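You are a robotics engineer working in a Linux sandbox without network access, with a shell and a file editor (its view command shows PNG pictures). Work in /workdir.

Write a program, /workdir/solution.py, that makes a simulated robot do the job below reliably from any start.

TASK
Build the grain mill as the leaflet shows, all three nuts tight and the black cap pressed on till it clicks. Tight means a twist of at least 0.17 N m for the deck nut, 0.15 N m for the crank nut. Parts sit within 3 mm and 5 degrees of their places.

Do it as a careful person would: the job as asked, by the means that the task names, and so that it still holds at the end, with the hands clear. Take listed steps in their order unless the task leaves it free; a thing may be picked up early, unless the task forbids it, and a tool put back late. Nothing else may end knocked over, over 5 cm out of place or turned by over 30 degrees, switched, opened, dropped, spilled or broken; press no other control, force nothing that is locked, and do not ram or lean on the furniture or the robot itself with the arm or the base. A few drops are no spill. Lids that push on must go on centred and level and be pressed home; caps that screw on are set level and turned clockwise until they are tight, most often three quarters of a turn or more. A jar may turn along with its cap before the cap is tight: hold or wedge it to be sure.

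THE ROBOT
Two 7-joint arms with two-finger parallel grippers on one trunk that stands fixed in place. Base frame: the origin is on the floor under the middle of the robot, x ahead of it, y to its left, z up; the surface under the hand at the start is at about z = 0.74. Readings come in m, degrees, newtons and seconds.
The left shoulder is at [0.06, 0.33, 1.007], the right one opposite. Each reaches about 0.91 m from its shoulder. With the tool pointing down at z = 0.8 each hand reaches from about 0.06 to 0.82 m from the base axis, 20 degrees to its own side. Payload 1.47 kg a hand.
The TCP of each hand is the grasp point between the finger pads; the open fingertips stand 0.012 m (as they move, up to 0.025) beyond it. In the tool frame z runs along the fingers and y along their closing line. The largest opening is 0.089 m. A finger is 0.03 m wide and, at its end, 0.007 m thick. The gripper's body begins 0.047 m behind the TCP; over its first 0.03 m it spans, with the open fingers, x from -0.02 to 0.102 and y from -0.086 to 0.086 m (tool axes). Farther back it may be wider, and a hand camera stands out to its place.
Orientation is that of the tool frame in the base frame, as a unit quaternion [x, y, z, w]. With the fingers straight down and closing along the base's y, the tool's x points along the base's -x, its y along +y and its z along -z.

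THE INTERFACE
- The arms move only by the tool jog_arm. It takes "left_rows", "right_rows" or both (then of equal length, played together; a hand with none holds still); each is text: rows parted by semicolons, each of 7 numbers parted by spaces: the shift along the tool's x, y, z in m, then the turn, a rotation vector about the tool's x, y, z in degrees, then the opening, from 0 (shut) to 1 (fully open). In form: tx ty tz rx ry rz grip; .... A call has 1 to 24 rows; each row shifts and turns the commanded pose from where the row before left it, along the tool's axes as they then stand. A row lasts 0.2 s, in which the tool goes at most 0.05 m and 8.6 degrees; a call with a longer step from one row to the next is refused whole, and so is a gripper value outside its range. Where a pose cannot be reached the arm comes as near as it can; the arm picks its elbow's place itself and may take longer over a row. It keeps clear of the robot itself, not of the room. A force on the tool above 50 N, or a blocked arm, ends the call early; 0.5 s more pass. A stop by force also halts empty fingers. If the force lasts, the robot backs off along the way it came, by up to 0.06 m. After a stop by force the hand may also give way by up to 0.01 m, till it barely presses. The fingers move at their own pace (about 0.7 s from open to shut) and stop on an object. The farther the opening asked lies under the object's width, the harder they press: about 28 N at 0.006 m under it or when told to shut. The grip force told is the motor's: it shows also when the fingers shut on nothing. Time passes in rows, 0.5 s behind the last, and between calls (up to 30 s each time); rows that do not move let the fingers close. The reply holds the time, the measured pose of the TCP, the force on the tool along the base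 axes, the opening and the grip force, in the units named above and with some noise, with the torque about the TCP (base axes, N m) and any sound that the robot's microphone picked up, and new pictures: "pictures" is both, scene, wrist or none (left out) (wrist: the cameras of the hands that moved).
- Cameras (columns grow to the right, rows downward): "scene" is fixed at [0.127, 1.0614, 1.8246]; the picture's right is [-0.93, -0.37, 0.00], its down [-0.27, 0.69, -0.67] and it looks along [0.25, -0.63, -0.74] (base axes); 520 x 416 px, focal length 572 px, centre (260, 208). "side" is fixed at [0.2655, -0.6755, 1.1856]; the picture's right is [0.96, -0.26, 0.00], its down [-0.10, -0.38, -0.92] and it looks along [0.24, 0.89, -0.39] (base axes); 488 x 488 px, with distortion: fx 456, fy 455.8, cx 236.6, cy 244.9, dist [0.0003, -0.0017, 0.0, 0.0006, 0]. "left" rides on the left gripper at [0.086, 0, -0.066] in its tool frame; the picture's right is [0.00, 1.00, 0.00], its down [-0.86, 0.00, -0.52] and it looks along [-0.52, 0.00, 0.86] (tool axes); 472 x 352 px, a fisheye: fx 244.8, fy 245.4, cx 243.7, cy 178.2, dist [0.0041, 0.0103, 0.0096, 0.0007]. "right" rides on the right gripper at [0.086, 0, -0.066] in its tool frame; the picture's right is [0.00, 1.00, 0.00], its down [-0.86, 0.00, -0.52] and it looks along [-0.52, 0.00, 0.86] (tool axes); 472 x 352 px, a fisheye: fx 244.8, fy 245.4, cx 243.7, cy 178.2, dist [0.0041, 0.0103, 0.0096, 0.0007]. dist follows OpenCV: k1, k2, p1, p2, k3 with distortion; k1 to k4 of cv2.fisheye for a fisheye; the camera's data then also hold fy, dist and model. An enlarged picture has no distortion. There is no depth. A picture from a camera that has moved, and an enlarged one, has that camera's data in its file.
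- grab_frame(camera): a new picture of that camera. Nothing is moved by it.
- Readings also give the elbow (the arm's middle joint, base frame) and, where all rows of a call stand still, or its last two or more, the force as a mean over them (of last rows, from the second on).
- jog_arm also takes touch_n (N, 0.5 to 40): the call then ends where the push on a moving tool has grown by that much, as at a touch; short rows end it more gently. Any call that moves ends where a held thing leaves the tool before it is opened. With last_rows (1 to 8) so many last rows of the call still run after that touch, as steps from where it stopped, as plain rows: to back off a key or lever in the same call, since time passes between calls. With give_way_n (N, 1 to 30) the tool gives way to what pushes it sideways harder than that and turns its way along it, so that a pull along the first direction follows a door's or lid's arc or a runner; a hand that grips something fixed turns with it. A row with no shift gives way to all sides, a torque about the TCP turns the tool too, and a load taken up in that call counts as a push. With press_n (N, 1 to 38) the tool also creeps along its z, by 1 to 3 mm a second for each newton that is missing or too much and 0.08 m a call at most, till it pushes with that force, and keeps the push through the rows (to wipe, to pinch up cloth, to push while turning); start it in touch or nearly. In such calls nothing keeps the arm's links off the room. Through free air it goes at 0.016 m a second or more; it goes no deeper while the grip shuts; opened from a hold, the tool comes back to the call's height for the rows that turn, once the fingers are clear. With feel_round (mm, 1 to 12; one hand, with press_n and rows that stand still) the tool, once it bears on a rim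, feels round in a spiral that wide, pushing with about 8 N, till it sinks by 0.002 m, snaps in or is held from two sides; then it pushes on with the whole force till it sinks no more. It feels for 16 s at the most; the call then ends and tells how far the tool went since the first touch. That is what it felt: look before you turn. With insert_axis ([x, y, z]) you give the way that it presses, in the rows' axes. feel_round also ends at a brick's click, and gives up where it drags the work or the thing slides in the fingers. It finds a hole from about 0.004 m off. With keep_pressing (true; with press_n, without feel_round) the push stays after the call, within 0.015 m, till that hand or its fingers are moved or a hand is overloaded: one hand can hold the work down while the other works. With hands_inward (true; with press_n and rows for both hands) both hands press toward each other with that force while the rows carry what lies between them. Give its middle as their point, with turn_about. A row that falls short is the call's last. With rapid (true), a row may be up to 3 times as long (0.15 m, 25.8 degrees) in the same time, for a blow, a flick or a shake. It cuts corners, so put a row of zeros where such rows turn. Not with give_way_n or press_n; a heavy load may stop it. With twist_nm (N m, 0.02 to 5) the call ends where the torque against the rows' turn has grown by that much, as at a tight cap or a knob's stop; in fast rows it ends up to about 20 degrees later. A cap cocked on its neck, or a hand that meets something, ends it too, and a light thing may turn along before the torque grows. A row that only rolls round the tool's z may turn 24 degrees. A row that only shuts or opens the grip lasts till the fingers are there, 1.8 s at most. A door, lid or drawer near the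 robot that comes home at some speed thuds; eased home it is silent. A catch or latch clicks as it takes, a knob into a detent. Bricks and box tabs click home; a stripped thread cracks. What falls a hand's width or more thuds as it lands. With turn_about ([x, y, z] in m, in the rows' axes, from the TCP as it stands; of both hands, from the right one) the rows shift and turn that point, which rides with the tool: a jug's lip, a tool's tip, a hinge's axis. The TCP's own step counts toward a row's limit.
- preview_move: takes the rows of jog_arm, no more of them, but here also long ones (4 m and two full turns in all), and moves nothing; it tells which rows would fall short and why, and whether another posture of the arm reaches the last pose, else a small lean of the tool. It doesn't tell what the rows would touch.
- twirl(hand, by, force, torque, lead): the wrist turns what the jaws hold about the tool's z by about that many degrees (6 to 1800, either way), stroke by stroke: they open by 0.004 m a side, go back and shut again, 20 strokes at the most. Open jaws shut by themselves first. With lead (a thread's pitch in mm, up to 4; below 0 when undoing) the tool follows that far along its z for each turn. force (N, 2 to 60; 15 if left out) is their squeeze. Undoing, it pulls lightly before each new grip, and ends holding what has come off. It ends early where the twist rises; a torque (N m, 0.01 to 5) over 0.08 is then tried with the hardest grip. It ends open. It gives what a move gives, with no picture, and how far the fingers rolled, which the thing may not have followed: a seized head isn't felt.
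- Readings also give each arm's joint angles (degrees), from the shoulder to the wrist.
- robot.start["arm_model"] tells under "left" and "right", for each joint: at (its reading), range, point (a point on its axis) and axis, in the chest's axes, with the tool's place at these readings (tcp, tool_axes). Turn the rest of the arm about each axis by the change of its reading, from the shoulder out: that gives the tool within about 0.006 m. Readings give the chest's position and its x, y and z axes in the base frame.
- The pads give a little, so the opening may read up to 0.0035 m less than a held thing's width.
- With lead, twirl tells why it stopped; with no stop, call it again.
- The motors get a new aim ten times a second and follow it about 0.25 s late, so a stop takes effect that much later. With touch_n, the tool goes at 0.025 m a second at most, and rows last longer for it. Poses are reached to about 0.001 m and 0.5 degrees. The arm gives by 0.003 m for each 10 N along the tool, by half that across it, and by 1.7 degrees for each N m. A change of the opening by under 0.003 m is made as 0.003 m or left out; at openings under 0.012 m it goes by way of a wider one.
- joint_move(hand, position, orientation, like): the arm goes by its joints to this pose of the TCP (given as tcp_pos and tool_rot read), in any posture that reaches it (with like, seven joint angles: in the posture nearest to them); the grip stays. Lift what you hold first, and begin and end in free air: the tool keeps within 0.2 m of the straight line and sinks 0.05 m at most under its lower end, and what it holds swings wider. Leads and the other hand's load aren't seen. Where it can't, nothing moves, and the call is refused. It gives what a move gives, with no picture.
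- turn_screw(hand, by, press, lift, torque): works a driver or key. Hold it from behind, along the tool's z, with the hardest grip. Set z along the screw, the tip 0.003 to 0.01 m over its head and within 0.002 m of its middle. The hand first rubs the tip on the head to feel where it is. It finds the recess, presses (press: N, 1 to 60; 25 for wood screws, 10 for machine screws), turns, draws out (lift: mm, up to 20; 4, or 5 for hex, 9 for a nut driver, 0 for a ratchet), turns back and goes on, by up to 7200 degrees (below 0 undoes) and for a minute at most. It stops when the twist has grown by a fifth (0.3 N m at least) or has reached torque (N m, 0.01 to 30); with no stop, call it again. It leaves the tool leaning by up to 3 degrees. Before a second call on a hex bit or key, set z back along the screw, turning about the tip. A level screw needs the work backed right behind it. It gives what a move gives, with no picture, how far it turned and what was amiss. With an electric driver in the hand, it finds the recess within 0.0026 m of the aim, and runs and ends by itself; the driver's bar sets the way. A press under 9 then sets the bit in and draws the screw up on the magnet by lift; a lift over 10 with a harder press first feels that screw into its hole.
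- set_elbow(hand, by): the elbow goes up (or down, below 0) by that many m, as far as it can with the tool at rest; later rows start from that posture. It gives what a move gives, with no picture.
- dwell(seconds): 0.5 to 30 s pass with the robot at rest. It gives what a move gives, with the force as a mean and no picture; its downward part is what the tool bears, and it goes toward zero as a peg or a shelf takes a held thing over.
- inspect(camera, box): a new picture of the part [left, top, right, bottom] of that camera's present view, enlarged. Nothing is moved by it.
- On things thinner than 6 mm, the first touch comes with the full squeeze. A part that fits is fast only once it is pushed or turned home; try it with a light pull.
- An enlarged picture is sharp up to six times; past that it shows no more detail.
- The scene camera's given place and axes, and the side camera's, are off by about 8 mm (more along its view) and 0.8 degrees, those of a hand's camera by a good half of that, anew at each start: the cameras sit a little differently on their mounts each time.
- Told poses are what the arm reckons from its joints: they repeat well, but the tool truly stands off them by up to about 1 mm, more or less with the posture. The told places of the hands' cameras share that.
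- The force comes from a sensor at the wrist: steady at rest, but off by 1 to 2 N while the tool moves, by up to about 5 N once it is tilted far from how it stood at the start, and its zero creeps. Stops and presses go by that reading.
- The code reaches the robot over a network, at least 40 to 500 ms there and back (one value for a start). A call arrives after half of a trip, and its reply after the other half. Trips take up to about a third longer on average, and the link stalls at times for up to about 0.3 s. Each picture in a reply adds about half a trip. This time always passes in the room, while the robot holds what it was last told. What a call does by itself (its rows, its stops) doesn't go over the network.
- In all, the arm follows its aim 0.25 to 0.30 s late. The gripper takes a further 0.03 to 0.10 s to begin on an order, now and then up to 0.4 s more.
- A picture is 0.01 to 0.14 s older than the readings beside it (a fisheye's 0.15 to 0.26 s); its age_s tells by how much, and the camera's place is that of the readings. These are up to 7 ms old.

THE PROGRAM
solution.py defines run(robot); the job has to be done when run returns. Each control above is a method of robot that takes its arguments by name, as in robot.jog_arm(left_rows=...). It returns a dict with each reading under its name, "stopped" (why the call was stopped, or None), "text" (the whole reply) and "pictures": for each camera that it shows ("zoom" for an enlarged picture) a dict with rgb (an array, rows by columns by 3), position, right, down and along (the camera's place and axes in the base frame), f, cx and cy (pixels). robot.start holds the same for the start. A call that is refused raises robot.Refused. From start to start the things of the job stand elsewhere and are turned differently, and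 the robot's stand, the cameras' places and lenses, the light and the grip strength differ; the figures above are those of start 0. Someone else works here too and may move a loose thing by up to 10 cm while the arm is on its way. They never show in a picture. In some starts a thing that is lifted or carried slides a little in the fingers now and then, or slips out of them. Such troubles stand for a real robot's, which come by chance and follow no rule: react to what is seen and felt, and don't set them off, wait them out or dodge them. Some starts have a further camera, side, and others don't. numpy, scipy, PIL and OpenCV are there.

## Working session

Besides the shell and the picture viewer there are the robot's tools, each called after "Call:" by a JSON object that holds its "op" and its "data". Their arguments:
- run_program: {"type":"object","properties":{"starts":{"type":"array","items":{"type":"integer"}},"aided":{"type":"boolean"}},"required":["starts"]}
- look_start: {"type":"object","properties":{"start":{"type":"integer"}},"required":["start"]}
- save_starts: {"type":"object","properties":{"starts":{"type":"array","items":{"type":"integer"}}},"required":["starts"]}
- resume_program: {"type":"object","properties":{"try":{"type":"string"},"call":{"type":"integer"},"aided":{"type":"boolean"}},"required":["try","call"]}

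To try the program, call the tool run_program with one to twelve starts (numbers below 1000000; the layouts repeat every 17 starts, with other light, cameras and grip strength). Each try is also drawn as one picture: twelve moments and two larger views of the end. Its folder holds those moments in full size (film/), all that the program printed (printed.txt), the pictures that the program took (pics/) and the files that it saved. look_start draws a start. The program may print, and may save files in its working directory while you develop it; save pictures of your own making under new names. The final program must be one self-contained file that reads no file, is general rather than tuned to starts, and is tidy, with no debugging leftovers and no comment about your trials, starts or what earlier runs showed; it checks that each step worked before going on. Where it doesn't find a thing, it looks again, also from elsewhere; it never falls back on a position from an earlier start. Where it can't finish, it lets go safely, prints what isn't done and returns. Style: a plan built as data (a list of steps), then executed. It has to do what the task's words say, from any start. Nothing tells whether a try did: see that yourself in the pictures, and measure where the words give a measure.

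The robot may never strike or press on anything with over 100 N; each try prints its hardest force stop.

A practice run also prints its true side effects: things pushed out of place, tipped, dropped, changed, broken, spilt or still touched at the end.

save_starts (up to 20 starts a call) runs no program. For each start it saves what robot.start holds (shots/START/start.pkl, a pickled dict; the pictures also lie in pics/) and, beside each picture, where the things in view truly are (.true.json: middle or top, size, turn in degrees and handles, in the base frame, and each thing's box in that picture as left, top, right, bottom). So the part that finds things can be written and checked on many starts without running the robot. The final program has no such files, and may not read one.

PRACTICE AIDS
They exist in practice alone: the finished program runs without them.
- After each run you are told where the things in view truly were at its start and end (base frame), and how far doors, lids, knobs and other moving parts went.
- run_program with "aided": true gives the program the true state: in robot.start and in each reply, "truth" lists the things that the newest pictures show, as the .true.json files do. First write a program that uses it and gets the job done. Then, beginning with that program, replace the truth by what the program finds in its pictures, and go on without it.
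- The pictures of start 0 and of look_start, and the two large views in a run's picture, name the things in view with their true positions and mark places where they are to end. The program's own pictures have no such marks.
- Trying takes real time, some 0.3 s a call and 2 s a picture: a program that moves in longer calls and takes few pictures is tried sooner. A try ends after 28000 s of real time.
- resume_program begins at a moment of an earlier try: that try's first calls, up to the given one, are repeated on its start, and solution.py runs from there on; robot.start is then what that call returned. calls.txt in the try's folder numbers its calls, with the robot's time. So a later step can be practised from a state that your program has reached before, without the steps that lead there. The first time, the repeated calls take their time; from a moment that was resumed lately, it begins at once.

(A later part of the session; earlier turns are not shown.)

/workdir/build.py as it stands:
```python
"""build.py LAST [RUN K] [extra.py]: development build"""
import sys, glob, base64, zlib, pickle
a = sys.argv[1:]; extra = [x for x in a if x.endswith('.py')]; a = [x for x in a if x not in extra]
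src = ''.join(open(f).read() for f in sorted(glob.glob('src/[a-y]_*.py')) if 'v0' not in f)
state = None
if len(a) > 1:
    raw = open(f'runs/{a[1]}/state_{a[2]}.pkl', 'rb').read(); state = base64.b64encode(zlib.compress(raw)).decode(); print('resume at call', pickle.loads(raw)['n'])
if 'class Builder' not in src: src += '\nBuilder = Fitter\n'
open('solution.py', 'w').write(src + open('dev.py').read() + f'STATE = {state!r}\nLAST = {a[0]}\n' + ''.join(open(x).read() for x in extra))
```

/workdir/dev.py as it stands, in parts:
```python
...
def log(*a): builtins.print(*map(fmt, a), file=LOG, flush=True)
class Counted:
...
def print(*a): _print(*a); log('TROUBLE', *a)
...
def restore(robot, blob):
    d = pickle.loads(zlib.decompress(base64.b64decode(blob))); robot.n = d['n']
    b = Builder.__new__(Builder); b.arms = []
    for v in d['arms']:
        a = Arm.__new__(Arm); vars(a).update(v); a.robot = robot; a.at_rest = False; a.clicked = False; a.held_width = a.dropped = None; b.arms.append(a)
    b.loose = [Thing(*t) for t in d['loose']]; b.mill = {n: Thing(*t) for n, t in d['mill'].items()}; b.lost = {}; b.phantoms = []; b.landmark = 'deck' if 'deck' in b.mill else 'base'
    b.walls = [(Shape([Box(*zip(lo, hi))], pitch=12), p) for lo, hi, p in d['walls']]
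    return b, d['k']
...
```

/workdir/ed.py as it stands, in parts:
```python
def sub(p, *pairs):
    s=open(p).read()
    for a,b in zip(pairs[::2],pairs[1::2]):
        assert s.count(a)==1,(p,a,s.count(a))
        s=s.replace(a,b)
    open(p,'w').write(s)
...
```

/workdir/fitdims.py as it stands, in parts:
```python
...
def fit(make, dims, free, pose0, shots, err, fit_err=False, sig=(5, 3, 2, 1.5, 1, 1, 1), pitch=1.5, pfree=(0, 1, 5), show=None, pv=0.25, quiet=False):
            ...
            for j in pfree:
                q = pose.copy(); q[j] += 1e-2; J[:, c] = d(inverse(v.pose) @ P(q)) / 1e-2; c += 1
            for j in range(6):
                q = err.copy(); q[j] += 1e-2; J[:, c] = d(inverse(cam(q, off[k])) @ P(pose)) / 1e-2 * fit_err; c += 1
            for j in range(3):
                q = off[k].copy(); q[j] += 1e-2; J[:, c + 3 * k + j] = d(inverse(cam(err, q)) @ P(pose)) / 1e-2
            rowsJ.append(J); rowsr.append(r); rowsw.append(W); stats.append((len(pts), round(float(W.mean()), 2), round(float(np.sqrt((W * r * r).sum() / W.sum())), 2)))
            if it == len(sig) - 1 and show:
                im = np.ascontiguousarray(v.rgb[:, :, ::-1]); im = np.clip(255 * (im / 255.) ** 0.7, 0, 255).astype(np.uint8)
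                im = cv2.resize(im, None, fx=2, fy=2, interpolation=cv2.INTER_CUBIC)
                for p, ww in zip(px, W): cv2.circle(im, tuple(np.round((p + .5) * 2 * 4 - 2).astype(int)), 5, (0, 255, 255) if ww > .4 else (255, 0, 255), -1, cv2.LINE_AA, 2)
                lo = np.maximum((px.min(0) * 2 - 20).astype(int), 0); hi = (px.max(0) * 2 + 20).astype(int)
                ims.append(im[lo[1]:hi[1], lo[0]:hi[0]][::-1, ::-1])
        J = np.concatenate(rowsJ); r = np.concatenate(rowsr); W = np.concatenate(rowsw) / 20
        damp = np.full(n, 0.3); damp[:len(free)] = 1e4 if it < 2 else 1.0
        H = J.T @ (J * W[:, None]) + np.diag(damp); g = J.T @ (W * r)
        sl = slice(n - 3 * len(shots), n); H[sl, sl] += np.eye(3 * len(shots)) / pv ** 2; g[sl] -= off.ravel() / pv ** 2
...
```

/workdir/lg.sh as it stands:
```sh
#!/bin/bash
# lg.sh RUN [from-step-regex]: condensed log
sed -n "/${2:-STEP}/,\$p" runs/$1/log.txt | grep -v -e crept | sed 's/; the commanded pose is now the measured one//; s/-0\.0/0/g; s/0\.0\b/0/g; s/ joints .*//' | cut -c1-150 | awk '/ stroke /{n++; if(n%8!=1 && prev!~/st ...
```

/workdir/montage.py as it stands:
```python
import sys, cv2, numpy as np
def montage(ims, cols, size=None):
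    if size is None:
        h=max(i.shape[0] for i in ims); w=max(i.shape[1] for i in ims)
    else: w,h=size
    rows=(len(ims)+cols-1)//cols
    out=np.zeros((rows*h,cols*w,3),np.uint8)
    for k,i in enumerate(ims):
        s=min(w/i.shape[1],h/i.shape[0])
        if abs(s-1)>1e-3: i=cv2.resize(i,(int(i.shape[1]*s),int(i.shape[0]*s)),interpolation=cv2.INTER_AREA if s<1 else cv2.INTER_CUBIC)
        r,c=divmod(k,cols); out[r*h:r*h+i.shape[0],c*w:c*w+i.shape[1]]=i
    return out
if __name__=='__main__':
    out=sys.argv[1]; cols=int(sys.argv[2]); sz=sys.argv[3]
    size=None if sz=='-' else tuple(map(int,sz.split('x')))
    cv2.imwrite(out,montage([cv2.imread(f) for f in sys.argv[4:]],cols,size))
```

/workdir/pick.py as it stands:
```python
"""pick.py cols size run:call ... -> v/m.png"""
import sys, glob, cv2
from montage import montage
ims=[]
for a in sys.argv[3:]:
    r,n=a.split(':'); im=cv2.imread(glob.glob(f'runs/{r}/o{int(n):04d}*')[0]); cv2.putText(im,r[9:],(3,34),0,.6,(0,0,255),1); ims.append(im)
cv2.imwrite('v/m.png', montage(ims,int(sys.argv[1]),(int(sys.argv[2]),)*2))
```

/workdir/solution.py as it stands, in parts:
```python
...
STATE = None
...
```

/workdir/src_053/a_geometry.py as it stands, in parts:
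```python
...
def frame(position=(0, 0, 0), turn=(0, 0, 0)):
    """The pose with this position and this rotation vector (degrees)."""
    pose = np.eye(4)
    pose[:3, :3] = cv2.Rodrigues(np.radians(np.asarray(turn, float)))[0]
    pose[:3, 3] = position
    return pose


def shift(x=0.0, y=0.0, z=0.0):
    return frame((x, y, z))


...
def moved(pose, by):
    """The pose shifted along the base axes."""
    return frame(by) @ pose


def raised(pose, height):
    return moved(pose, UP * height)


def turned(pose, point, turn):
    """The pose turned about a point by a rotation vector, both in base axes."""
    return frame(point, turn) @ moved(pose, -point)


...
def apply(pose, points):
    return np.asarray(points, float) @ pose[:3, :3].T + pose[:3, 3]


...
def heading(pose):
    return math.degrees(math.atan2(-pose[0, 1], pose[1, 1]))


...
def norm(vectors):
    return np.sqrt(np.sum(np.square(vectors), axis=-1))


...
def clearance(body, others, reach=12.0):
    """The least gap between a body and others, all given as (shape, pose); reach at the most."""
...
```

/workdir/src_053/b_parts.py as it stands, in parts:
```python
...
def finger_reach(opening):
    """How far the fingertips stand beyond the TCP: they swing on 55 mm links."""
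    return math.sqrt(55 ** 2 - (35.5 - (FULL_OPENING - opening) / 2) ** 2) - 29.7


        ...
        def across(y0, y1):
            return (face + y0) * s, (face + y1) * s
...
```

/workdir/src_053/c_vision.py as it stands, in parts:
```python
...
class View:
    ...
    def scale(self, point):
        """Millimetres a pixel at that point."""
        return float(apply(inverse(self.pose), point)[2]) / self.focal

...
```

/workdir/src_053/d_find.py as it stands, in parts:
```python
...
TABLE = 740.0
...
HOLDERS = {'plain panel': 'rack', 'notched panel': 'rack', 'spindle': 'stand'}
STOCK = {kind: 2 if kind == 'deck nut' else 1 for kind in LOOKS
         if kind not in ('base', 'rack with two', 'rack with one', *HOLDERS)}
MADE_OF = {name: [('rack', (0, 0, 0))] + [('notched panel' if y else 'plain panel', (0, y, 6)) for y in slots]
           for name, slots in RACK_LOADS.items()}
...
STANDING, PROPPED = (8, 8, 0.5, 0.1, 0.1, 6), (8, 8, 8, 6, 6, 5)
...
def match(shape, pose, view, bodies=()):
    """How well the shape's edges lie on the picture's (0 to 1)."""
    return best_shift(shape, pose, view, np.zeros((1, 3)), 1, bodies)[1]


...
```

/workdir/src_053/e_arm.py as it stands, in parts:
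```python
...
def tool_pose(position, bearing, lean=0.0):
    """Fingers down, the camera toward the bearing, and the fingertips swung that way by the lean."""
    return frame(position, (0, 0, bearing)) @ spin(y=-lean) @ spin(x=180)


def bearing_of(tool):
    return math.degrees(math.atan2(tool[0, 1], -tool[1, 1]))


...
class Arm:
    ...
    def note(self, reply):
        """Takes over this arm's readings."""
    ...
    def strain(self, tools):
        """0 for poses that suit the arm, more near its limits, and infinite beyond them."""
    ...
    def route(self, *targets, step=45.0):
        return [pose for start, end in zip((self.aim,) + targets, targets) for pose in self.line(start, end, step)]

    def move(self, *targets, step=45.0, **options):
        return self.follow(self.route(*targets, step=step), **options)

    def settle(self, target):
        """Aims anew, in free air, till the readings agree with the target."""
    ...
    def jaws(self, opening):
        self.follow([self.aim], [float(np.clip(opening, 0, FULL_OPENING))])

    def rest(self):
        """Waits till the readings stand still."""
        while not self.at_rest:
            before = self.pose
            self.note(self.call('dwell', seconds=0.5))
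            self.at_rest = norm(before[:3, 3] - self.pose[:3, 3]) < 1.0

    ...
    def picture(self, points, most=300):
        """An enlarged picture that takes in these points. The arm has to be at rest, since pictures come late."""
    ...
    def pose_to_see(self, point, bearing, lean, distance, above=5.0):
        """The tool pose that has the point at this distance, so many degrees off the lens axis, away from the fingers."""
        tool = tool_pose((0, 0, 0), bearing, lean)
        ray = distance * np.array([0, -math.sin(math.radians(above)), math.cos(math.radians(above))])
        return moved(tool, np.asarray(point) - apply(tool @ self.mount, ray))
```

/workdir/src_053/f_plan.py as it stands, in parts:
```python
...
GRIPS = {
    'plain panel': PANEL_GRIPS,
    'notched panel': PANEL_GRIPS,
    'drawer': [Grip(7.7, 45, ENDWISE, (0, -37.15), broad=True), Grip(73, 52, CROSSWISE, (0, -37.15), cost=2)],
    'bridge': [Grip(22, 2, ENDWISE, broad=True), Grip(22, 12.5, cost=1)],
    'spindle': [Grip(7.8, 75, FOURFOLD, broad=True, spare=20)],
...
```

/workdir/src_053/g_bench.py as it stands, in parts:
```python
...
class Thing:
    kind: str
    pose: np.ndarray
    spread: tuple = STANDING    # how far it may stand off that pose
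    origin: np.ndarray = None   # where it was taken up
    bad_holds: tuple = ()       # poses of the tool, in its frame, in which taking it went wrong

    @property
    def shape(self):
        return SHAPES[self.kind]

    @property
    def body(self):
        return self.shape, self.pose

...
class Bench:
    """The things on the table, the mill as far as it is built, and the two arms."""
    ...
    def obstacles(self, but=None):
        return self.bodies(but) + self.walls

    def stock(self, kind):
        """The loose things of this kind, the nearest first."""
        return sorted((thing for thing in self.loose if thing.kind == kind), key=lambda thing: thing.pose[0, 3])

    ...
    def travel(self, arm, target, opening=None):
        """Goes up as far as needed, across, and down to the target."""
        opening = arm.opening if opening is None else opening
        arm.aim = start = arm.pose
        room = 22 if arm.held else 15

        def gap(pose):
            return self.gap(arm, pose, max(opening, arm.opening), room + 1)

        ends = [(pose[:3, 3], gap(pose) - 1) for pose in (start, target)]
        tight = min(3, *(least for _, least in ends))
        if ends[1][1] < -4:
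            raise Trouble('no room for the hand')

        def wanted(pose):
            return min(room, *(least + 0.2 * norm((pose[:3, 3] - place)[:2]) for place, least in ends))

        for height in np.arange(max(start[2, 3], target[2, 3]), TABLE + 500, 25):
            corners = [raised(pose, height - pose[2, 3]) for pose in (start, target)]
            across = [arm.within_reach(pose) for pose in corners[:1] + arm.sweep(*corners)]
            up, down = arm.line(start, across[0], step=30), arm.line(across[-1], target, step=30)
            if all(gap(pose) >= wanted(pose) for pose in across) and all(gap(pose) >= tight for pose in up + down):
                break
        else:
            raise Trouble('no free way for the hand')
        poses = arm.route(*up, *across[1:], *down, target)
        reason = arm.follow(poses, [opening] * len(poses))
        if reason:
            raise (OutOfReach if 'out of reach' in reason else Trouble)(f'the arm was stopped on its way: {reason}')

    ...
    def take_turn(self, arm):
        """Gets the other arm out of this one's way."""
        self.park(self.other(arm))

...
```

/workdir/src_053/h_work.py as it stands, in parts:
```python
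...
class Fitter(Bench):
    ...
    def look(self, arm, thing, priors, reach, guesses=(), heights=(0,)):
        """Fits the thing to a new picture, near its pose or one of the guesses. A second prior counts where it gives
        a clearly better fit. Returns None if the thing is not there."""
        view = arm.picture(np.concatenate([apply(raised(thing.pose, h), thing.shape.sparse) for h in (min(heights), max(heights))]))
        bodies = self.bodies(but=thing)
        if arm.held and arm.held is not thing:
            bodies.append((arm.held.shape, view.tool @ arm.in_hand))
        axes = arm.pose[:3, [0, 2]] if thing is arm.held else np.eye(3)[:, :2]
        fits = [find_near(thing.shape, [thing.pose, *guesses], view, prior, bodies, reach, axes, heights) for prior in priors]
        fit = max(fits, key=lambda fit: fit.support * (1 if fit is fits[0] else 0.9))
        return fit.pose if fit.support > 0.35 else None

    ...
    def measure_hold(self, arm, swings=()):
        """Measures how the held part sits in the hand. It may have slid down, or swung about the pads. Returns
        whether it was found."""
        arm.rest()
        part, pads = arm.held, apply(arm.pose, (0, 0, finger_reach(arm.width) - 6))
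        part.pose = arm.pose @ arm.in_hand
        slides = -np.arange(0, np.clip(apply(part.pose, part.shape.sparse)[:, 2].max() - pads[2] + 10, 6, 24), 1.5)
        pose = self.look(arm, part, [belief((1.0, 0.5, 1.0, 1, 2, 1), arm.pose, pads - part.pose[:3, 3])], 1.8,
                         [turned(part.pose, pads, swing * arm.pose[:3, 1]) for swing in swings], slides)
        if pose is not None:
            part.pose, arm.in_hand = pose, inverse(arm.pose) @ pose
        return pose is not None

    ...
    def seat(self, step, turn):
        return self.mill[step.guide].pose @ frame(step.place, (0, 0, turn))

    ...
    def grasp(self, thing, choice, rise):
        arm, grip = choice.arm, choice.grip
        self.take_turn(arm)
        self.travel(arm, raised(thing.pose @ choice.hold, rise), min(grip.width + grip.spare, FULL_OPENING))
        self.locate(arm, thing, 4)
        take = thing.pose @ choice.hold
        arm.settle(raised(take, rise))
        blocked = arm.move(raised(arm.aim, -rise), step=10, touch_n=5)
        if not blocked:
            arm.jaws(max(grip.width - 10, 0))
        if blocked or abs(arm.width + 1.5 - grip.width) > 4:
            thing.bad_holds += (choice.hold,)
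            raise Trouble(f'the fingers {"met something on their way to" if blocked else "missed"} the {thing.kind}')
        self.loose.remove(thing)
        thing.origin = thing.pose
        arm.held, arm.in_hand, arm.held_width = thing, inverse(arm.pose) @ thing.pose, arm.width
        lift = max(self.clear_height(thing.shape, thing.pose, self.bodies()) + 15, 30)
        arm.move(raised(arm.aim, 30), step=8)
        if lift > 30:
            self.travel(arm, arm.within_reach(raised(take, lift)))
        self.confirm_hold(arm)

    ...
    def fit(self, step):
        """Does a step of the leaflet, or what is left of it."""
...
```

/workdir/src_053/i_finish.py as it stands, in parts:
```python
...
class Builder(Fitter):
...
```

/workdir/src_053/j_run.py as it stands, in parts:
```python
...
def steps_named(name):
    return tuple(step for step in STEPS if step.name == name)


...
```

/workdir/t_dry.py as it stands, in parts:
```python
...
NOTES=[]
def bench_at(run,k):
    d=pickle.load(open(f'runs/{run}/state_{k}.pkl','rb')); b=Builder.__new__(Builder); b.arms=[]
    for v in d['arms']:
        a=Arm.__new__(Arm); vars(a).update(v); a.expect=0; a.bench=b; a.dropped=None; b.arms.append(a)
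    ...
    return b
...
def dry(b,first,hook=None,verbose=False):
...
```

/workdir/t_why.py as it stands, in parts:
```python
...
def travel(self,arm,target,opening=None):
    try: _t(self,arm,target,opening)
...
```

```bash
cd /workdir && ./lg.sh 053_start30 "STEP 4" | sed '/STEP 5/q' | grep -v settle | cut -c1-110 | awk '!/lower to/ || NR<22 || NR%6==0'; echo ====; ./lg.sh 053_start32 "STEP 4" | sed '/STEP 5/q' | grep -v settle | cut -c1-110 | head -24; python pick.py 4 350 053_start30:204 053_start30:214 053_start30:261 053_start30:289 053_start32:198 053_start32:199 053_start32:203 053_start32:194
```

```text
STEP 4 bridge #180 cpu 38
  #184 look l bridge sup 0.57 len 494 d [0.4 -0.4 -0.8 0 -0.1 0.7]
  choose left w 22 lean 40 bearing 65 slide 8 at <812.3 561.1 739.0|64.6 0.2>
  #187 look l bridge sup 0.56 len 453 d [-0.1 -0.4 0.1 -0.1 0 -0.7]
  #191 jaws 12.0 -> 22.0 F [-0.1 0.2 -0.8]
  #194 look l bridge* sup 0.62 len 444 d [0.2 0.4 0.9 -0.1 -0.1 0.2]
  #198 look l base sup 0.57 len 1199 d [-0.3 -0.4 0.2 0 0.1 0.1]
  #201 look l bridge* sup 0.60 len 446 d [0 0.2 -1.0 0.3 -0.1 0.3]
  #208 HOOKED [0.7 1.1 30.7] F [-0.7 2.9 4.3] None
  #211 lower to 8.00 at [0.5 -0.1 29.8] F [0.2 1.4 -0.6] True
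  #213 lower to 8.00 at [0.5 0 29.8] F [0.1 1.0 0.1] True
  #214 look l bridge* sup 0.58 len 445 d [0.3 -1.1 1.2 -9.7 -1.1 -0.2]
  #216 lower to 8.00 at [2.9 0.8 35.1] F [0.1 0.8 -0.6] True
  #217 look l bridge* sup 0.57 len 447 d [0.2 0 0.1 0.1 -0.5 -0.2]
  #219 lower to 8.00 at [1.7 0.9 38.9] F [0.4 0.9 -0.2] True
  #220 look l bridge* sup 0.56 len 469 d [-0.1 0.1 -0.1 0.2 0.2 0]
  #222 lower to 8.00 at [1.5 0.4 38.5] F [0.2 0.9 -0.1] True
  #224 lower to 8.00 at [0.2 0.7 34.7] F [0.4 0.9 -0.7] True
  #226 lower to 8.00 at [0.2 0.7 34.7] F [0.1 0.9 -0.6] True
  #227 look l bridge* sup 0.57 len 458 d [0 0 0 0 0.1 0.1]
  #229 lower to 8.00 at [0.1 -0.2 34.5] F [0.1 0.8 -0.8] True
  #235 lower to 8.00 at [0.4 1.7 34.8] F [0.1 1.1 -0.6] True
  #242 look l bridge* sup 0.56 len 460 d [0 0.3 -0.1 2.3 0 0.1]
  #246 lower to 8.00 at [-0.8 -0.3 34.7] F [0.2 1.1 -0.6] True
  #255 look l bridge* sup 0.57 len 459 d [-0.1 0 -0.1 0.2 0.3 -0.2]
  #257 lower to 8.00 at [-0.3 -0.4 20.6] F [-0.3 0.2 -0.2] True
  #261 look l bridge* sup 0.33 len 498 d [0.2 0.9 -11.1 8.4 -0.9 0.1]
  #269 lower to 8.00 at [0.4 0.1 20.5] F [0 0.8 -0.5] True
  #274 look l bridge* sup 0.33 len 498 d [0.4 2.1 -13.9 9.1 -0.8 0.2]
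  #280 lower to 8.00 at [1.2 -0.7 21.2] F [0.1 0.8 -1.7] True
  #289 look l bridge* sup 0.42 len 544 d [0.3 -1.0 -7.1 6.0 -1.5 0.5]
  #291 lower to 8.00 at [1.3 -0.2 16.9] F [-0.1 0.9 -1.6] True
  #293 jaws 29.0 -> 28.8 F [0 0.9 -0.9]
  #297 look l base sup 0.59 len 1900 d [0.4 -0.3 0.2 -0.1 0.1 -0.1]
  #298 look l bridge sup 0.53 len 502 d [-0.4 0.3 0.1 0.4 0.2 -0.5]
  CHECKED bridge <-0.3 -0.4 0.1|-0.5 0.4>
STEP 5 spindle #298 cpu 45
====
STEP 4 bridge #185 cpu 41
  #188 look l bridge sup 0.64 len 480 d [0.3 0 -0.4 -0.1 0 -0.2]
  choose left w 22 lean 0 bearing -84 slide 0 at <543.4 257.7 739.3|96.2 0.1>
  #191 look l bridge sup 0.61 len 457 d [-0.3 -0.3 0.1 0 0 -0.2]
  #195 jaws 12.0 -> 22.0 F [-0.8 0.3 0.8]
  #198 look l bridge* sup 0.23 len 433 d [-2.1 -3.0 -21.1 0.9 0.7 0.3]
  #199 look l bridge* sup 0.22 len 397 d [-0.8 -1.3 -0.1 -9.5 -0.8 1.2]
TROUBLE fit the bridge: the bridge is not in the hand as it should be
SETDOWN bridge <543.1 257.4 739.5|96.0 0.1>
  #203 look l bridge* sup 0.23 len 388 d [0.3 -0.6 -0.6 -8.8 -0.5 -0.5]
  #208 jaws 29.0 -> 29.2 F [-0.5 0.7 0.4]
  #212 look l bridge sup 0.29 len 478 d [0.1 3.6 0.5 -3.2 1.1 0.3]
TROUBLE fit the bridge: the bridge is no longer where it was
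SEARCH bridge
FOUND <547.2 228.7 739.5|96.5 0.1>
  #220 look l bridge sup 0.64 len 478 d [-0.1 -1.5 -0.4 -0.1 0 0.3]
  choose left w 22 lean 0 bearing -83 slide 0 at <547.0 227.2 739.2|96.9 0.1>
  #223 look l bridge sup 0.61 len 457 d [-0.2 -0.2 0.4 0 0 -0.2]
  #227 jaws 12.0 -> 22.0 F [-0.4 0.5 0.4]
  #230 look l bridge* sup 0.67 len 424 d [-0.4 0.2 -0.1 0.3 0.3 -0.1]
  #233 look l base sup 0.67 len 1835 d [0.1 0.2 -0.4 0.1 0 0.1]
  #236 look l bridge* sup 0.61 len 424 d [0.4 -0.2 0.1 -0.3 -0.9 0]
  #242 HOOKED [1.0 0.9 28.4] F [0.2 0.2 0.1] None
  #244 lower to -6.00 at [0.9 0.7 0.3] F [-0.7 0.6 0.9] TrueTraceback (most recent call last):
  File "/workdir/pick.py", line 6, in <module>
    r,n=a.split(':'); im=cv2.imread(glob.glob(f'runs/{r}/o{int(n):04d}*')[0]); cv2.putText(im,r[9:],(3,34),0,.6,(0,0,255),1); ims.append(im)
                                    ~~~~~~~~~~~~~~~~~~~~~~~~~~~~~~~~~~~~~^^^
IndexError: list index out of range
```

```bash
cd /workdir && python pick.py 4 350 053_start30:201 053_start30:214 053_start30:261 053_start30:289 053_start32:191 053_start32:198 053_start32:199 053_start32:212; grep -h HOOKED runs/04[128]_*/log.txt runs/053_*/log.txt | sed 's/.*HOOKED//' | awk '{printf "%s|", $0}' | tr -s ' ' | sed 's/None//g' | cut -c1-2500
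```

```text
 [-0.5 1.0 28.8] F [-0.3 -0.6 0.1] | [-0.8 0.7 29.0] F [-0.3 2.9 -0.1] | [-0.2 0.8 27.9] F [0.0 1.3 0.0] | [0.2 0.2 27.8] F [-0.4 0.1 -1.3] | [0.7 0.2 28.3] F [0.0 1.2 -1.7] | [0.6 0.9 28.4] F [0.5 0.0 -0.5] | [0.4 0.1 27.7] F [-0.1 0.3 -0.7] | [-0.7 1.1 28.1] F [1.0 -0.4 -0.1] | [0.7 0.7 28.3] F [2.0 -0.3 -0.9] | [0.5 0.3 28.9] F [0.3 -0.2 -0.5] | [0.6 0.9 28.6] F [0.1 1.4 -0.4] | [0.2 0.2 28.0] F [-0.3 -0.1 -0.6] | [-0.5 0.3 27.9] F [-0.3 0.0 0.1] | [-0.9 -0.6 28.2] F [0.6 -0.4 -0.7] | [-0.7 0.8 28.2] F [0.8 0.8 0.0] | [-0.1 0.1 28.5] F [0.0 0.2 -0.3] | [0.3 0.9 28.8] F [-1.0 0.1 -0.6] | [0.2 1.2 27.7] F [1.0 -0.5 -0.8] | [-0.5 0.4 28.2] F [-0.2 0.3 -0.8] | [0.2 0.9 28.3] F [1.4 0.3 -0.3] | [1.1 0.7 28.3] F [0.5 1.9 -0.4] | [-0.2 0.9 28.8] F [-0.3 2.2 -0.3] | [-0.8 0.7 28.4] F [-1.7 -0.1 -0.3] | [-0.6 1.1 27.8] F [1.0 -0.2 -0.2] | [-0.4 0.2 28.3] F [-0.1 0.2 -1.1] | [-0.7 0.3 27.7] F [-0.3 0.5 -0.4] | [-0.1 0.2 27.4] F [0.1 0.5 -1.1] | [0.7 1.1 30.7] F [-0.7 2.9 4.3] | [-0.6 0.8 29.2] F [0.1 -0.5 -0.7] | [1.0 0.9 28.4] F [0.2 0.2 0.1] | [0.8 0.3 28.0] F [-0.4 -0.1 -0.8] | [0.9 -0.2 28.3] F [0.0 0.2 -0.9] | [0.9 0.9 28.8] F [1.1 -0.9 -0.7] |
```

View /workdir/v/m.png

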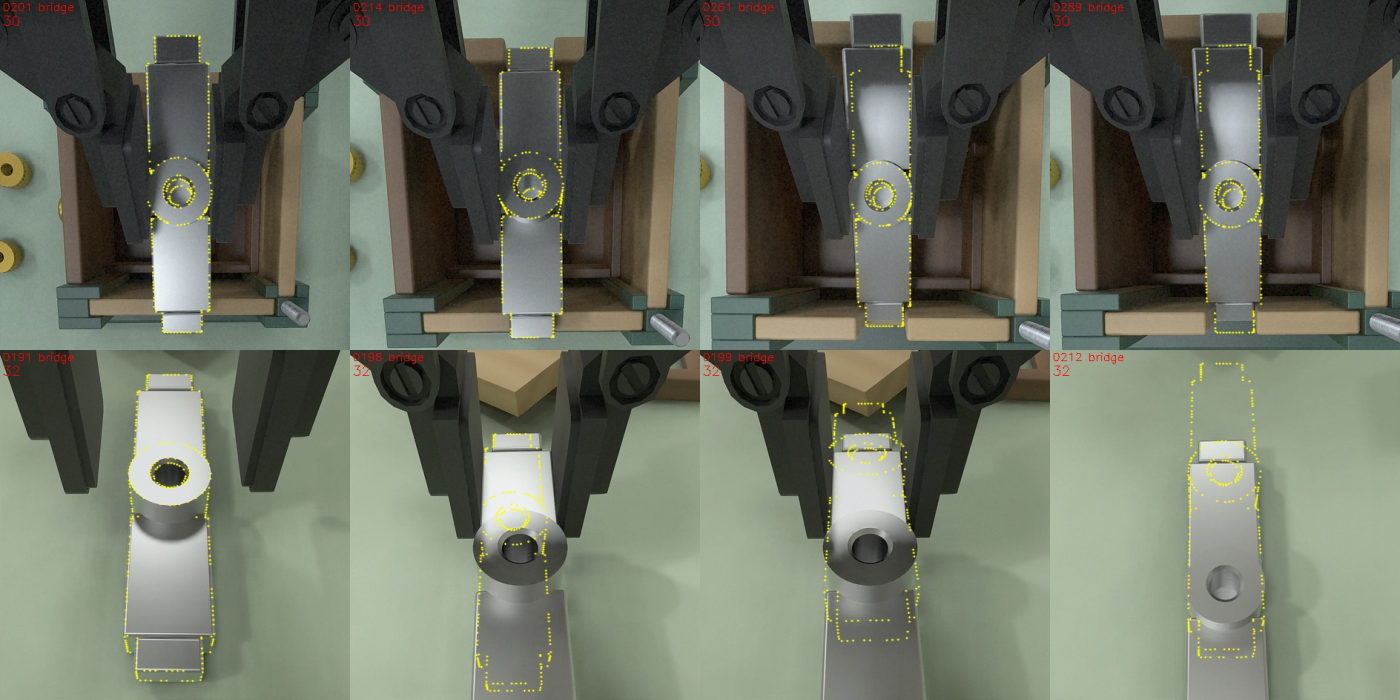

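```bash
cd /workdir && python - <<'EOF'
import glob,re,numpy as np
D={}
for f in glob.glob('runs/04[28]_*/log.txt')+glob.glob('runs/053_*/log.txt'):
    for l in open(f):
        m=re.match(r'\s*#(\d+) look . (.*) sup (\S+) len (\d+) d \[(.*)\]',l)
        if m: D.setdefault(m[2],[]).append((float(m[3]),f[5:-8].replace('_start',':')+':'+m[1]))
for k,v in sorted(D.items()):
    v.sort(); print('%-15s'%k,len(v),'med %.2f'%v[len(v)//2][0],' '.join('%.2f@%s'%x for x in v[:7] if 0.3<x[0]<0.48))
EOF
```

```text
base            584 med 0.64 
bridge          137 med 0.61 
bridge*         79 med 0.60 0.33@053:30:261 0.33@053:30:274 0.42@053:30:289
cap             151 med 0.68 
cap*            46 med 0.64 
cone burr       100 med 0.70 
cone burr*      67 med 0.70 
crank           198 med 0.65 
crank grip      86 med 0.64 
crank grip*     55 med 0.64 0.46@042:5:766
crank nut       152 med 0.61 
crank nut*      51 med 0.61 
crank*          51 med 0.62 
deck            868 med 0.71 0.42@042:2:719 0.44@048:14:787 0.44@053:44:606 0.45@048:27:646 0.47@053:26:555
deck nut        307 med 0.63 
deck nut*       128 med 0.63 
deck*           61 med 0.73 
drawer          105 med 0.64 
drawer*         67 med 0.62 
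gap ring        101 med 0.73 
gap ring*       62 med 0.71 
hopper          149 med 0.69 
hopper*         52 med 0.68 
notched panel   203 med 0.70 
notched panel*  139 med 0.68 
plain panel     137 med 0.71 
plain panel*    118 med 0.66 0.44@042:14:247
ring burr       118 med 0.67 
ring burr*      58 med 0.66 
sleeve          79 med 0.69 
sleeve*         54 med 0.70 0.46@048:19:585
spindle         241 med 0.58 0.37@053:23:265 0.39@042:0:581
spindle*        68 med 0.55 0.34@053:37:224 0.37@053:37:225 0.39@053:37:232 0.45@048:20:231 0.46@048:20:224 0.46@053:32:264
```

```bash
cd /workdir && python - <<'EOF'
from ed import *
sub('src/g_bench.py',
"""        opening = arm.opening if opening is None else opening
        arm.aim = start = arm.pose
        room = 22 if arm.held else 15

        def gap(pose):
            return self.gap(arm, pose, max(opening, arm.opening), room + 1)
""","""        opening = arm.opening if opening is None else opening
        arm.aim = start = arm.pose
        room = 22 if arm.held else 15

        def gap(pose):
            return self.gap(arm, pose, opening, room + 1)
""",
"""        poses = arm.route(*up, *across[1:], *down, target)
""","""        poses = [start] * (opening < arm.opening) + arm.route(*up, *across[1:], *down, target)
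""",
'"""Goes up as far as needed, across, and down to the target."""','"""Goes up as far as needed, across, and down to the target. Jaws that are to narrow do so first."""')
sub('src/h_work.py',
"return fit.pose if fit.support > 0.35 else None","return fit.pose if fit.support > (0.41 if thing is arm.held else 0.35) else None",
"""        slides = -np.arange(0, np.clip(apply(part.pose, part.shape.sparse)[:, 2].max() - pads[2] + 10, 6, 24), 1.5)
""","""        around = apply(part.pose, part.shape.sparse) - pads
        slides = -np.arange(0, np.clip(around[norm(around[:, :2]) < 50, 2].max(initial=0) + 10, 6, 45), 1.5)
""")
EOF
python t_why.py 053_start11:19 053_start22:19 053_start30:11 053_start32:17 053_start26:16; grep -n "grasp" src/*.py
```

```text
src/h_work.py:249:        self.grasp(thing, choice, rise)
src/h_work.py:378:    def grasp(self, thing, choice, rise):
```

```bash
cd /workdir && python - <<'EOF'
from ed import *
sub('src/h_work.py',
"norm(around[:, :2]) < 50","norm(around[:, :2]) < 25",
"""        arm, grip = choice.arm, choice.grip
        self.take_turn(arm)
        self.travel(arm, raised(thing.pose @ choice.hold, rise), min(""","""        arm, grip = choice.arm, choice.grip
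        thing.bad_holds.append(choice.hold)         # till it has worked
        self.take_turn(arm)
        self.travel(arm, raised(thing.pose @ choice.hold, rise), min(""",
"""            thing.bad_holds += (choice.hold,)
""","",
"""        self.loose.remove(thing)
        thing.origin = thing.pose
""","""        self.loose.remove(thing)
        thing.bad_holds.pop()
        thing.origin = thing.pose
""")
sub('src/g_bench.py',"""    spread: tuple = STANDING    # how far it may stand off that pose
    origin: np.ndarray = None   # where it was taken up
    bad_holds: tuple = ()       # poses of the tool, in its frame, in which taking it went wrong
""","""    spread: tuple = STANDING                        # how far it may stand off that pose
    origin: np.ndarray = None                       # where it was taken up
    bad_holds: list = field(default_factory=list)   # poses of the tool, in its frame, in which taking it went wrong
""")
EOF
cat > t_fuzz.py <<'EOF'
"""t_fuzz.py SEED0 N: dry runs from real surveys, with loose parts shoved about"""
import sys
ARGS=sys.argv[1:]
exec(open('t_why.py').read().split("Bench.travel=travel")[0]); Bench.travel=travel
RUNS=sorted(r.split('/')[1] for r in glob.glob('runs/04[128]_start*/state_0.pkl')+glob.glob('runs/053_start*/state_0.pkl'))
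RUNS=list({int(r.split('start')[1])%17:r for r in RUNS}.values())
def shove(b,thing,rng):
    for _ in range(50):
        a=rng.uniform(0,2*np.pi); d=rng.uniform(30,100); p=turned(moved(thing.pose,(d*np.cos(a),d*np.sin(a),0)),thing.middle,(0,0,rng.uniform(-30,30)))
        if clearance((thing.shape,p),b.obstacles(but=thing))>4 and 300<p[0,3]<830: thing.pose=p; return True
def one(seed,verbose=False):
    rng=np.random.default_rng(seed); run=RUNS[seed%len(RUNS)]; NOTES.clear(); t0=time.time(); b=bench_at(run,0)
    for kind,count in STOCK.items():
        if kind not in MADE_OF and len(b.stock(kind))<count:
            t=Thing(kind,frame((450,300,TABLE))); shove(b,t,rng); b.loose.append(t)
    def hook(b,task):
        if task.steps and task.action is Builder.fit and rng.random()<0.35 and seed>=len(RUNS):
            for t in b.stock(task.steps[0].kind)[:1]:
                if t.kind not in HOLDERS and t.kind!='deck': shove(b,t,rng)
    ok=dry(b,0,hook,verbose); print(seed,run,ok,list(dict.fromkeys(NOTES)),'%.0fs'%(time.time()-t0),flush=True); return b
if __name__=='__main__':
    for seed in range(int(ARGS[0]),int(ARGS[0])+int(ARGS[1])):
        try: one(seed)
        except Exception: print(seed,traceback.format_exc()[-600:],flush=True)
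EOF
timeout 500 python t_fuzz.py 0 2; cat > x_cap.py <<'EOF'

def run(robot):
    robot = Counted(robot); bench, _ = restore(robot, STATE); robot.n = 776
    for a in bench.arms: a.note(robot.start); a.aim = a.pose
    arm, eye = bench.arms; arm.opening = 6; step = steps_named('cap')[0]; seat = bench.seat(step, 0)
    bench.loose = [t for t in bench.loose if t.kind != 'cap']; bench.mill['cap'] = Thing('cap', seat)
    top = apply(seat, (0, 0, 14)); log('seat', seat, 'tool', arm.pose, 'F', arm.force)
    def shot(tag):
        eye.at_rest = False
        v = eye.picture(apply(seat, [(s * 20, s * 20, z) for s in (-1, 1) for z in (-12, 22)]))
        im = np.clip(255 * (v.rgb[::-1, ::-1, ::-1] / 255.) ** 0.6, 0, 255).astype(np.uint8).copy(); cv2.putText(im, tag, (3, 14), 0, .5, (0, 0, 255), 1)
        cv2.imwrite('o%04d_%s.jpg' % (robot.n, tag.replace(' ', '_')), im); log('shot', tag, '#%d' % robot.n, 'scale', v.scale(top), 'F', arm.force)
    def observe():
        tools = [eye.pose_to_see(apply(seat, (0, 0, 1)), b, l, 150, l - 62) for l in (85, 75) for b in (50, 35, 65, 20, 80)]
        bench.travel(eye, min(tools, key=lambda t: eye.strain(t) + 9 * (bench.gap(eye, t, 89) < 10)), 89)
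    def press(force):
        tool = tool_pose(top, bearing_of(arm.aim)) @ shift(z=-finger_reach(0))
        arm.move(raised(tool, 15)); arm.jaws(0); arm.settle(raised(tool, 6))
        arm.move(raised(arm.aim, -30), step=1.5, touch_n=force); log('press', force, arm.pose[2, 3] - tool[2, 3], arm.force)
        arm.move(raised(tool, 15), step=4); shot('pressed %d' % force)
    def pull():
        tool = seat @ GRIPS['cap'][0].tool(bearing_of(arm.aim) - heading(seat), 0); tool = raised(tool, 2.5)
        arm.move(raised(tool, 30)); arm.jaws(28); arm.move(tool, step=6); arm.jaws(6); arm.rest(); f = arm.force
        r = arm.move(raised(arm.aim, 6), step=1, touch_n=3); log('pull', r, arm.pose[2, 3] - tool[2, 3], arm.force - f); shot('pulled')
        arm.move(tool, step=1); arm.jaws(28); arm.move(raised(tool, 30))
    exec(PROBE)
PROBE = """
arm.jaws(22.8); arm.move(raised(arm.aim, 30)); observe(); shot('released'); pull(); shot('after pull')
for f in (12, 20, 30): press(f)
pull()
"""
EOF
python build.py 20 053_start23 17 x_cap.py
```

```text
0 053_start1 True [] 43s
1 053_start44 True ['relay cone burr'] 41s
resume at call 753
```

```bash
cd /workdir && (nohup python t_fuzz.py 2 60 > fuzz1.txt 2>&1 &) ; sleep 1; echo started
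```

```text
started
```

Call:
{"op": "resume_program", "data": {"try": "053_start23", "call": 776}}

```text
start 23: the program ran to its end; ended at 1504 s after 56 calls; force stops 0; side effects: none; picture: runs/054_start23/film.png
truly, at the start (base frame, m): mill base middle [0.608, 0.058, 0.798], turned -92.0 degrees; notched side panel middle [0.68, 0.424, 0.783], turned -81.0 degrees; plain back panel middle [0.716, 0.429, 0.783], turned -81.0 degrees; notched side panel middle [0.752, 0.434, 0.783], turned -81.0 degrees; meal drawer middle [0.71, 0.275, 0.776], turned -177.0 degrees; spindle bridge middle [0.418, 0.435, 0.75], turned 74.0 degrees; square spindle middle [0.64, -0.089, 0.806], turned -117.0 degrees; gap ring middle [0.619, 0.176, 0.743], turned 83.0 degrees; cone burr middle [0.535, 0.228, 0.75], turned -51.0 degrees; bearing sleeve middle [0.475, -0.004, 0.765], turned 23.0 degrees; mill deck middle [0.555, 0.417, 0.758], turned 101.0 degrees; ring burr middle [0.453, 0.09, 0.753], turned 57.0 degrees; copper hopper middle [0.664, -0.23, 0.762], turned 129.0 degrees; mill crank middle [0.448, -0.288, 0.766], turned 38.0 degrees; crank grip middle [0.411, -0.154, 0.755], turned -2.0 degrees; deck nut middle [0.416, 0.197, 0.746], turned -73.0 degrees
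truly, at the end (base frame, m): mill base middle [0.608, 0.059, 0.798], turned -92.0 degrees; notched side panel middle [0.61, 0.107, 0.795], turned -2.0 degrees; plain back panel middle [0.657, 0.056, 0.795], turned -92.0 degrees; notched side panel middle [0.607, 0.011, 0.795], turned -2.0 degrees; meal drawer middle [0.594, 0.06, 0.794], turned -92.0 degrees; spindle bridge middle [0.609, 0.058, 0.803], turned -92.0 degrees; square spindle middle [0.608, 0.058, 0.857], turned 177.0 degrees; gap ring middle [0.609, 0.059, 0.82], turned -155.0 degrees; cone burr middle [0.608, 0.058, 0.834], turned -2.0 degrees; bearing sleeve middle [0.608, 0.058, 0.87], turned 36.0 degrees; mill deck middle [0.608, 0.059, 0.839], turned -92.0 degrees; ring burr middle [0.607, 0.059, 0.84], turned 69.0 degrees; copper hopper middle [0.607, 0.058, 0.869], turned -88.0 degrees; mill crank middle [0.604, 0.022, 0.92], turned -95.0 degrees; crank grip middle [0.601, -0.015, 0.92], turned -10.0 degrees; deck nut middle [0.655, 0.009, 0.851], turned -105.0 degrees
```

```bash
cd /workdir && ./lg.sh 054_start23 seat | grep -v settle | cut -c1-130; python pick.py 4 350 $(ls runs/054_start23/o0*.jpg | sed 's/.*\/o\([0-9]*\)_.*/054_start23:\1/'); cat fuzz1.txt | cut -c1-220
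```

```text
seat <599.3 -15.7 933.9|-96.6 2.1> tool <598.9 -16.4 964.1|144.0 177.6> F [-0.7 -0.2 0.2]
   #777 jog_arm heard: snap
  #777 jaws 22.8 -> 23.1 F [-0.8 -0.5 -1.0]
shot released #782 scale 0.12 F [-1.0 0.1 -1.3]
  #784 jaws 28.0 -> 28.1 F [-0.7 0 -0.8]
  #786 jaws 6.0 -> 15.8 F [-1.2 -0.1 -1.1]
pull stopped in row 5 (left hand): the force on the tool changed by as much as was asked; the commanded pose now lies on the row's
shot pulled #791 scale 0.12 F [-0.4 0.7 -1.1]
  #793 jaws 28.0 -> 28.1 F [-0.5 -0.1 -1.1]
shot after pull #796 scale 0.12 F [-0.6 -0.2 -1.0]
  #798 jaws 0 -> 0 F [-0.5 -0.3 -1.1]
press 12 0.26 [-0.7 -0.3 1.2]
shot pressed 12 #804 scale 0.12 F [-0.6 0.5 -0.8]
  #806 jaws 0 -> 0 F [-0.7 0.3 -0.7]
press 20 -0.64 [-0.5 0.8 1.5]
shot pressed 20 #813 scale 0.12 F [-0.7 -0.4 -0.9]
  #815 jaws 0 -> 0 F [-0.7 -0.4 -0.9]
press 30 -2.34 [-2.0 -6.1 23.7]
shot pressed 30 #820 scale 0.12 F [-0.6 -0.2 -1.0]
  #822 jaws 28.0 -> 28.1 F [-0.7 0.3 -1.2]
  #824 jaws 6.0 -> 15.8 F [-0.7 0.1 -0.2]
pull stopped in row 6 (left hand): the force on the tool changed by as much as was asked; the commanded pose now lies on the row's
shot pulled #829 scale 0.12 F [-0.7 0.2 -1.5]
  #831 jaws 28.0 -> 28.1 F [-0.6 0.1 -0.7]
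2 053_start11 True [] 40s
3 053_start29 True [] 36s
4 053_start30 True [] 41s
5 053_start31 True [] 43s
6 048_start19 True [] 41s
7 048_start21 True [] 37s
8 053_start22 True [] 38s
9 048_start7 True [] 39s
10 053_start26 True [] 38s
11 042_start0 True [] 36s
12 053_start32 True [] 35s
13 053_start33 True [] 37s
14 048_start25 True [] 38s
15 053_start37 True ['relay cone burr'] 40s
16 053_start23 True [] 39s
17 053_start1 True [] 46s
18 053_start44 True ['relay cone burr'] 50s
19 053_start11 True ['room gap ring', 'relay ring burr'] 50s
20 053_start29 True [] 44s
21 053_start30 True [] 43s
22 053_start31 True [] 46s
23 048_start19 True [] 42s
24 048_start21 True [] 44s
25 053_start22 True [] 43s
26 048_start7 True [] 40s
27 053_start26 True [] 42s
28 042_start0 True [] 37s
29 053_start32 True [] 40s
30 053_start33 True [] 45s
31 048_start25 True ['room gap ring', 'relay ring burr'] 49s
32 053_start37 True ['relay cone burr'] 44s
33 053_start23 True [] 42s
34 053_start1 True [] 46s
35 053_start44 True ['relay cone burr'] 45s
36 053_start11 True [] 46s
37 053_start29 False ['room gap ring', 'fit the gap ring: no hand can get at the gap ring', 'fit the gap ring: search gap ring'] 8s
38 053_start30 True [] 43s
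39 053_start31 True [] 47s
40 048_start19 True [] 45s
41 048_start21 True [] 46s
42 053_start22 True [] 46s
43 048_start7 True [] 41s
44 053_start26 True [] 44s
45 042_start0 True [] 42s
46 053_start32 True [] 37s
47 053_start33 True ['room cone burr', 'relay hopper'] 49s
48 048_start25 True [] 45s
49 053_start37 True ['relay cone burr'] 48s
50 053_start23 True [] 46s
51 053_start1 True [] 49s
52 053_start44 True ['relay cone burr'] 48s
53 053_start11 True [] 47s
54 053_start29 True [] 42s
55 053_start30 True [] 45s
56 053_start31 True [] 45s
57 048_start19 True [] 47s
58 048_start21 True [] 49s
59 053_start22 True [] 50s
60 048_start7 True [] 44s
61 053_start26 True [] 43s
```

View /workdir/v/m.png

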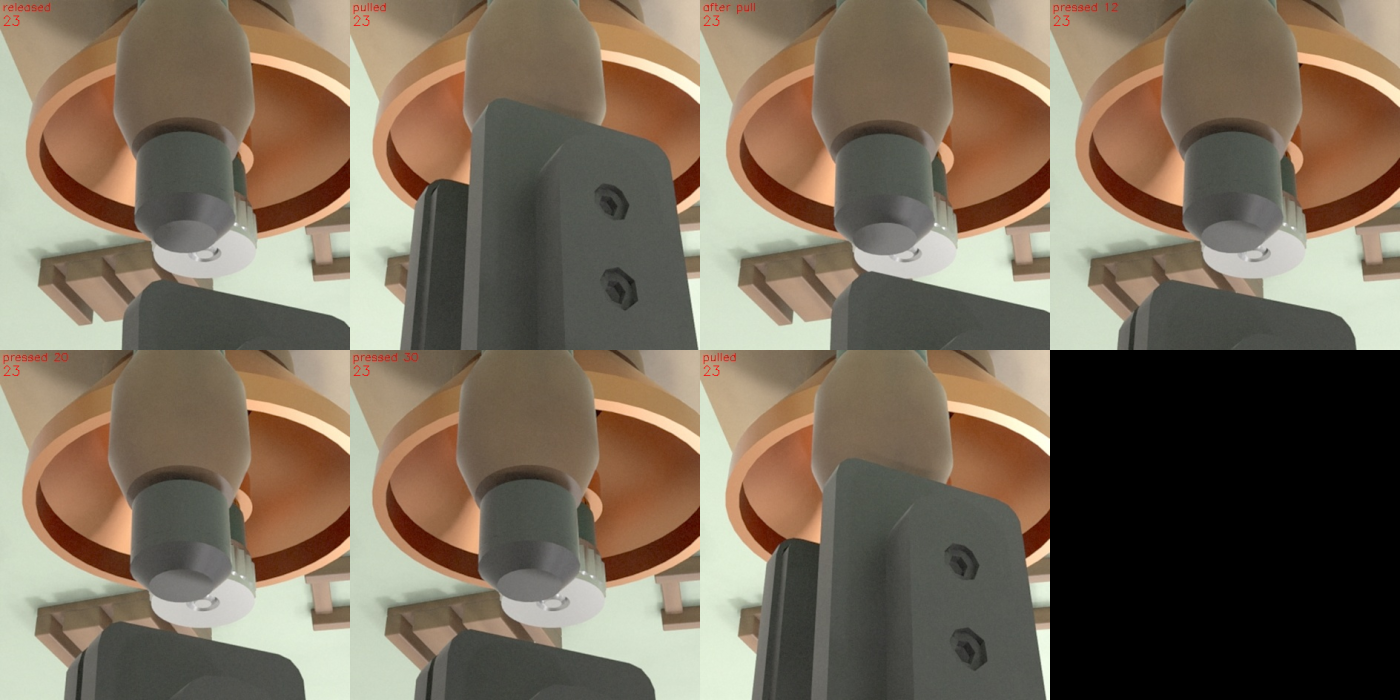

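```bash
cd /workdir && python - <<'EOF'
s=open('x_cap.py').read(); s=s[:s.index('PROBE = """')].replace('v.rgb[::-1, ::-1, ::-1]','v.rgb[:, :, ::-1]')
open('x_cap.py','w').write(s+'''PROBE = """
arm.move(raised(arm.aim, 2)); log('raised', arm.pose, arm.force); arm.jaws(22.8); arm.move(raised(arm.aim, 30)); observe(); shot('released')
for f in (12, 20): press(f)
pull()
"""
''')
EOF
python build.py 20 053_start23 17 x_cap.py
```

```text
resume at call 753
```

Call:
{"op": "resume_program", "data": {"try": "053_start23", "call": 776}}

```text
start 23: the program ran to its end; ended at 1480 s after 37 calls; force stops 0; side effects: none; picture: runs/055_start23/film.png
truly, at the start (base frame, m): mill base middle [0.608, 0.058, 0.798], turned -92.0 degrees; notched side panel middle [0.68, 0.424, 0.783], turned -81.0 degrees; plain back panel middle [0.716, 0.429, 0.783], turned -81.0 degrees; notched side panel middle [0.752, 0.434, 0.783], turned -81.0 degrees; meal drawer middle [0.71, 0.275, 0.776], turned -177.0 degrees; spindle bridge middle [0.418, 0.435, 0.75], turned 74.0 degrees; square spindle middle [0.64, -0.089, 0.806], turned -117.0 degrees; gap ring middle [0.619, 0.176, 0.743], turned 83.0 degrees; cone burr middle [0.535, 0.228, 0.75], turned -51.0 degrees; bearing sleeve middle [0.475, -0.004, 0.765], turned 23.0 degrees; mill deck middle [0.555, 0.417, 0.758], turned 101.0 degrees; ring burr middle [0.453, 0.09, 0.753], turned 57.0 degrees; copper hopper middle [0.664, -0.23, 0.762], turned 129.0 degrees; mill crank middle [0.448, -0.288, 0.766], turned 38.0 degrees; crank grip middle [0.411, -0.154, 0.755], turned -2.0 degrees; deck nut middle [0.416, 0.197, 0.746], turned -73.0 degrees
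truly, at the end (base frame, m): mill base middle [0.608, 0.059, 0.798], turned -92.0 degrees; notched side panel middle [0.61, 0.107, 0.795], turned -2.0 degrees; plain back panel middle [0.657, 0.056, 0.795], turned -92.0 degrees; notched side panel middle [0.607, 0.011, 0.795], turned -2.0 degrees; meal drawer middle [0.594, 0.06, 0.794], turned -92.0 degrees; spindle bridge middle [0.609, 0.058, 0.803], turned -92.0 degrees; cone burr middle [0.608, 0.058, 0.834], turned -2.0 degrees; bearing sleeve middle [0.607, 0.058, 0.87], turned 36.0 degrees; mill deck middle [0.608, 0.059, 0.839], turned -92.0 degrees; ring burr middle [0.607, 0.059, 0.84], turned 69.0 degrees; copper hopper middle [0.607, 0.058, 0.869], turned -88.0 degrees; mill crank middle [0.604, 0.022, 0.92], turned -95.0 degrees; crank grip middle [0.6, -0.015, 0.92], turned -11.0 degrees; deck nut middle [0.655, 0.009, 0.851], turned -105.0 degrees; deck nut middle [0.562, 0.108, 0.851], turned 111.0 degrees; crank nut middle [0.607, 0.057, 0.912], turned -52.0 degrees
```

```bash
cd /workdir && ./lg.sh 055_start23 seat | grep -v settle | cut -c1-130; python pick.py 4 350 $(ls runs/055_start23/o0*.jpg | sed 's/.*\/o\([0-9]*\)_.*/055_start23:\1/')
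```

```text
seat <599.3 -15.7 933.9|-96.6 2.1> tool <598.9 -16.4 964.1|144.0 177.6> F [-0.7 -0.2 0.2]
raised <598.8 -16.2 965.0|144.0 177.6> [-0.8 -0.1 -0.9]
  #778 jaws 22.8 -> 23.1 F [-0.7 0 -0.9]
shot released #783 scale 0.12 F [-0.9 -0.3 -1.5]
  #785 jaws 0 -> 0 F [-0.7 -0.3 -1.3]
   #788 jog_arm heard: snap
press 12 -0.94 [-0.7 -0.2 1.6]
shot pressed 12 #792 scale 0.12 F [-0.9 -0.1 -1.0]
  #794 jaws 0 -> 0 F [-1.0 -0.1 -0.9]
press 20 -1.94 [-0.7 0.7 1.4]
shot pressed 20 #801 scale 0.12 F [-0.5 -0.4 -1.1]
  #803 jaws 28.0 -> 28.1 F [-0.6 -0.3 -1.0]
  #805 jaws 6.0 -> 15.8 F [-0.8 0.1 -0.7]
pull stopped in row 4 (left hand): the force on the tool changed by as much as was asked; the commanded pose now lies on the row's
shot pulled #810 scale 0.12 F [-0.4 0.5 -0.9]
  #812 jaws 28.0 -> 28.1 F [-0.8 -0.1 -1.1]
```

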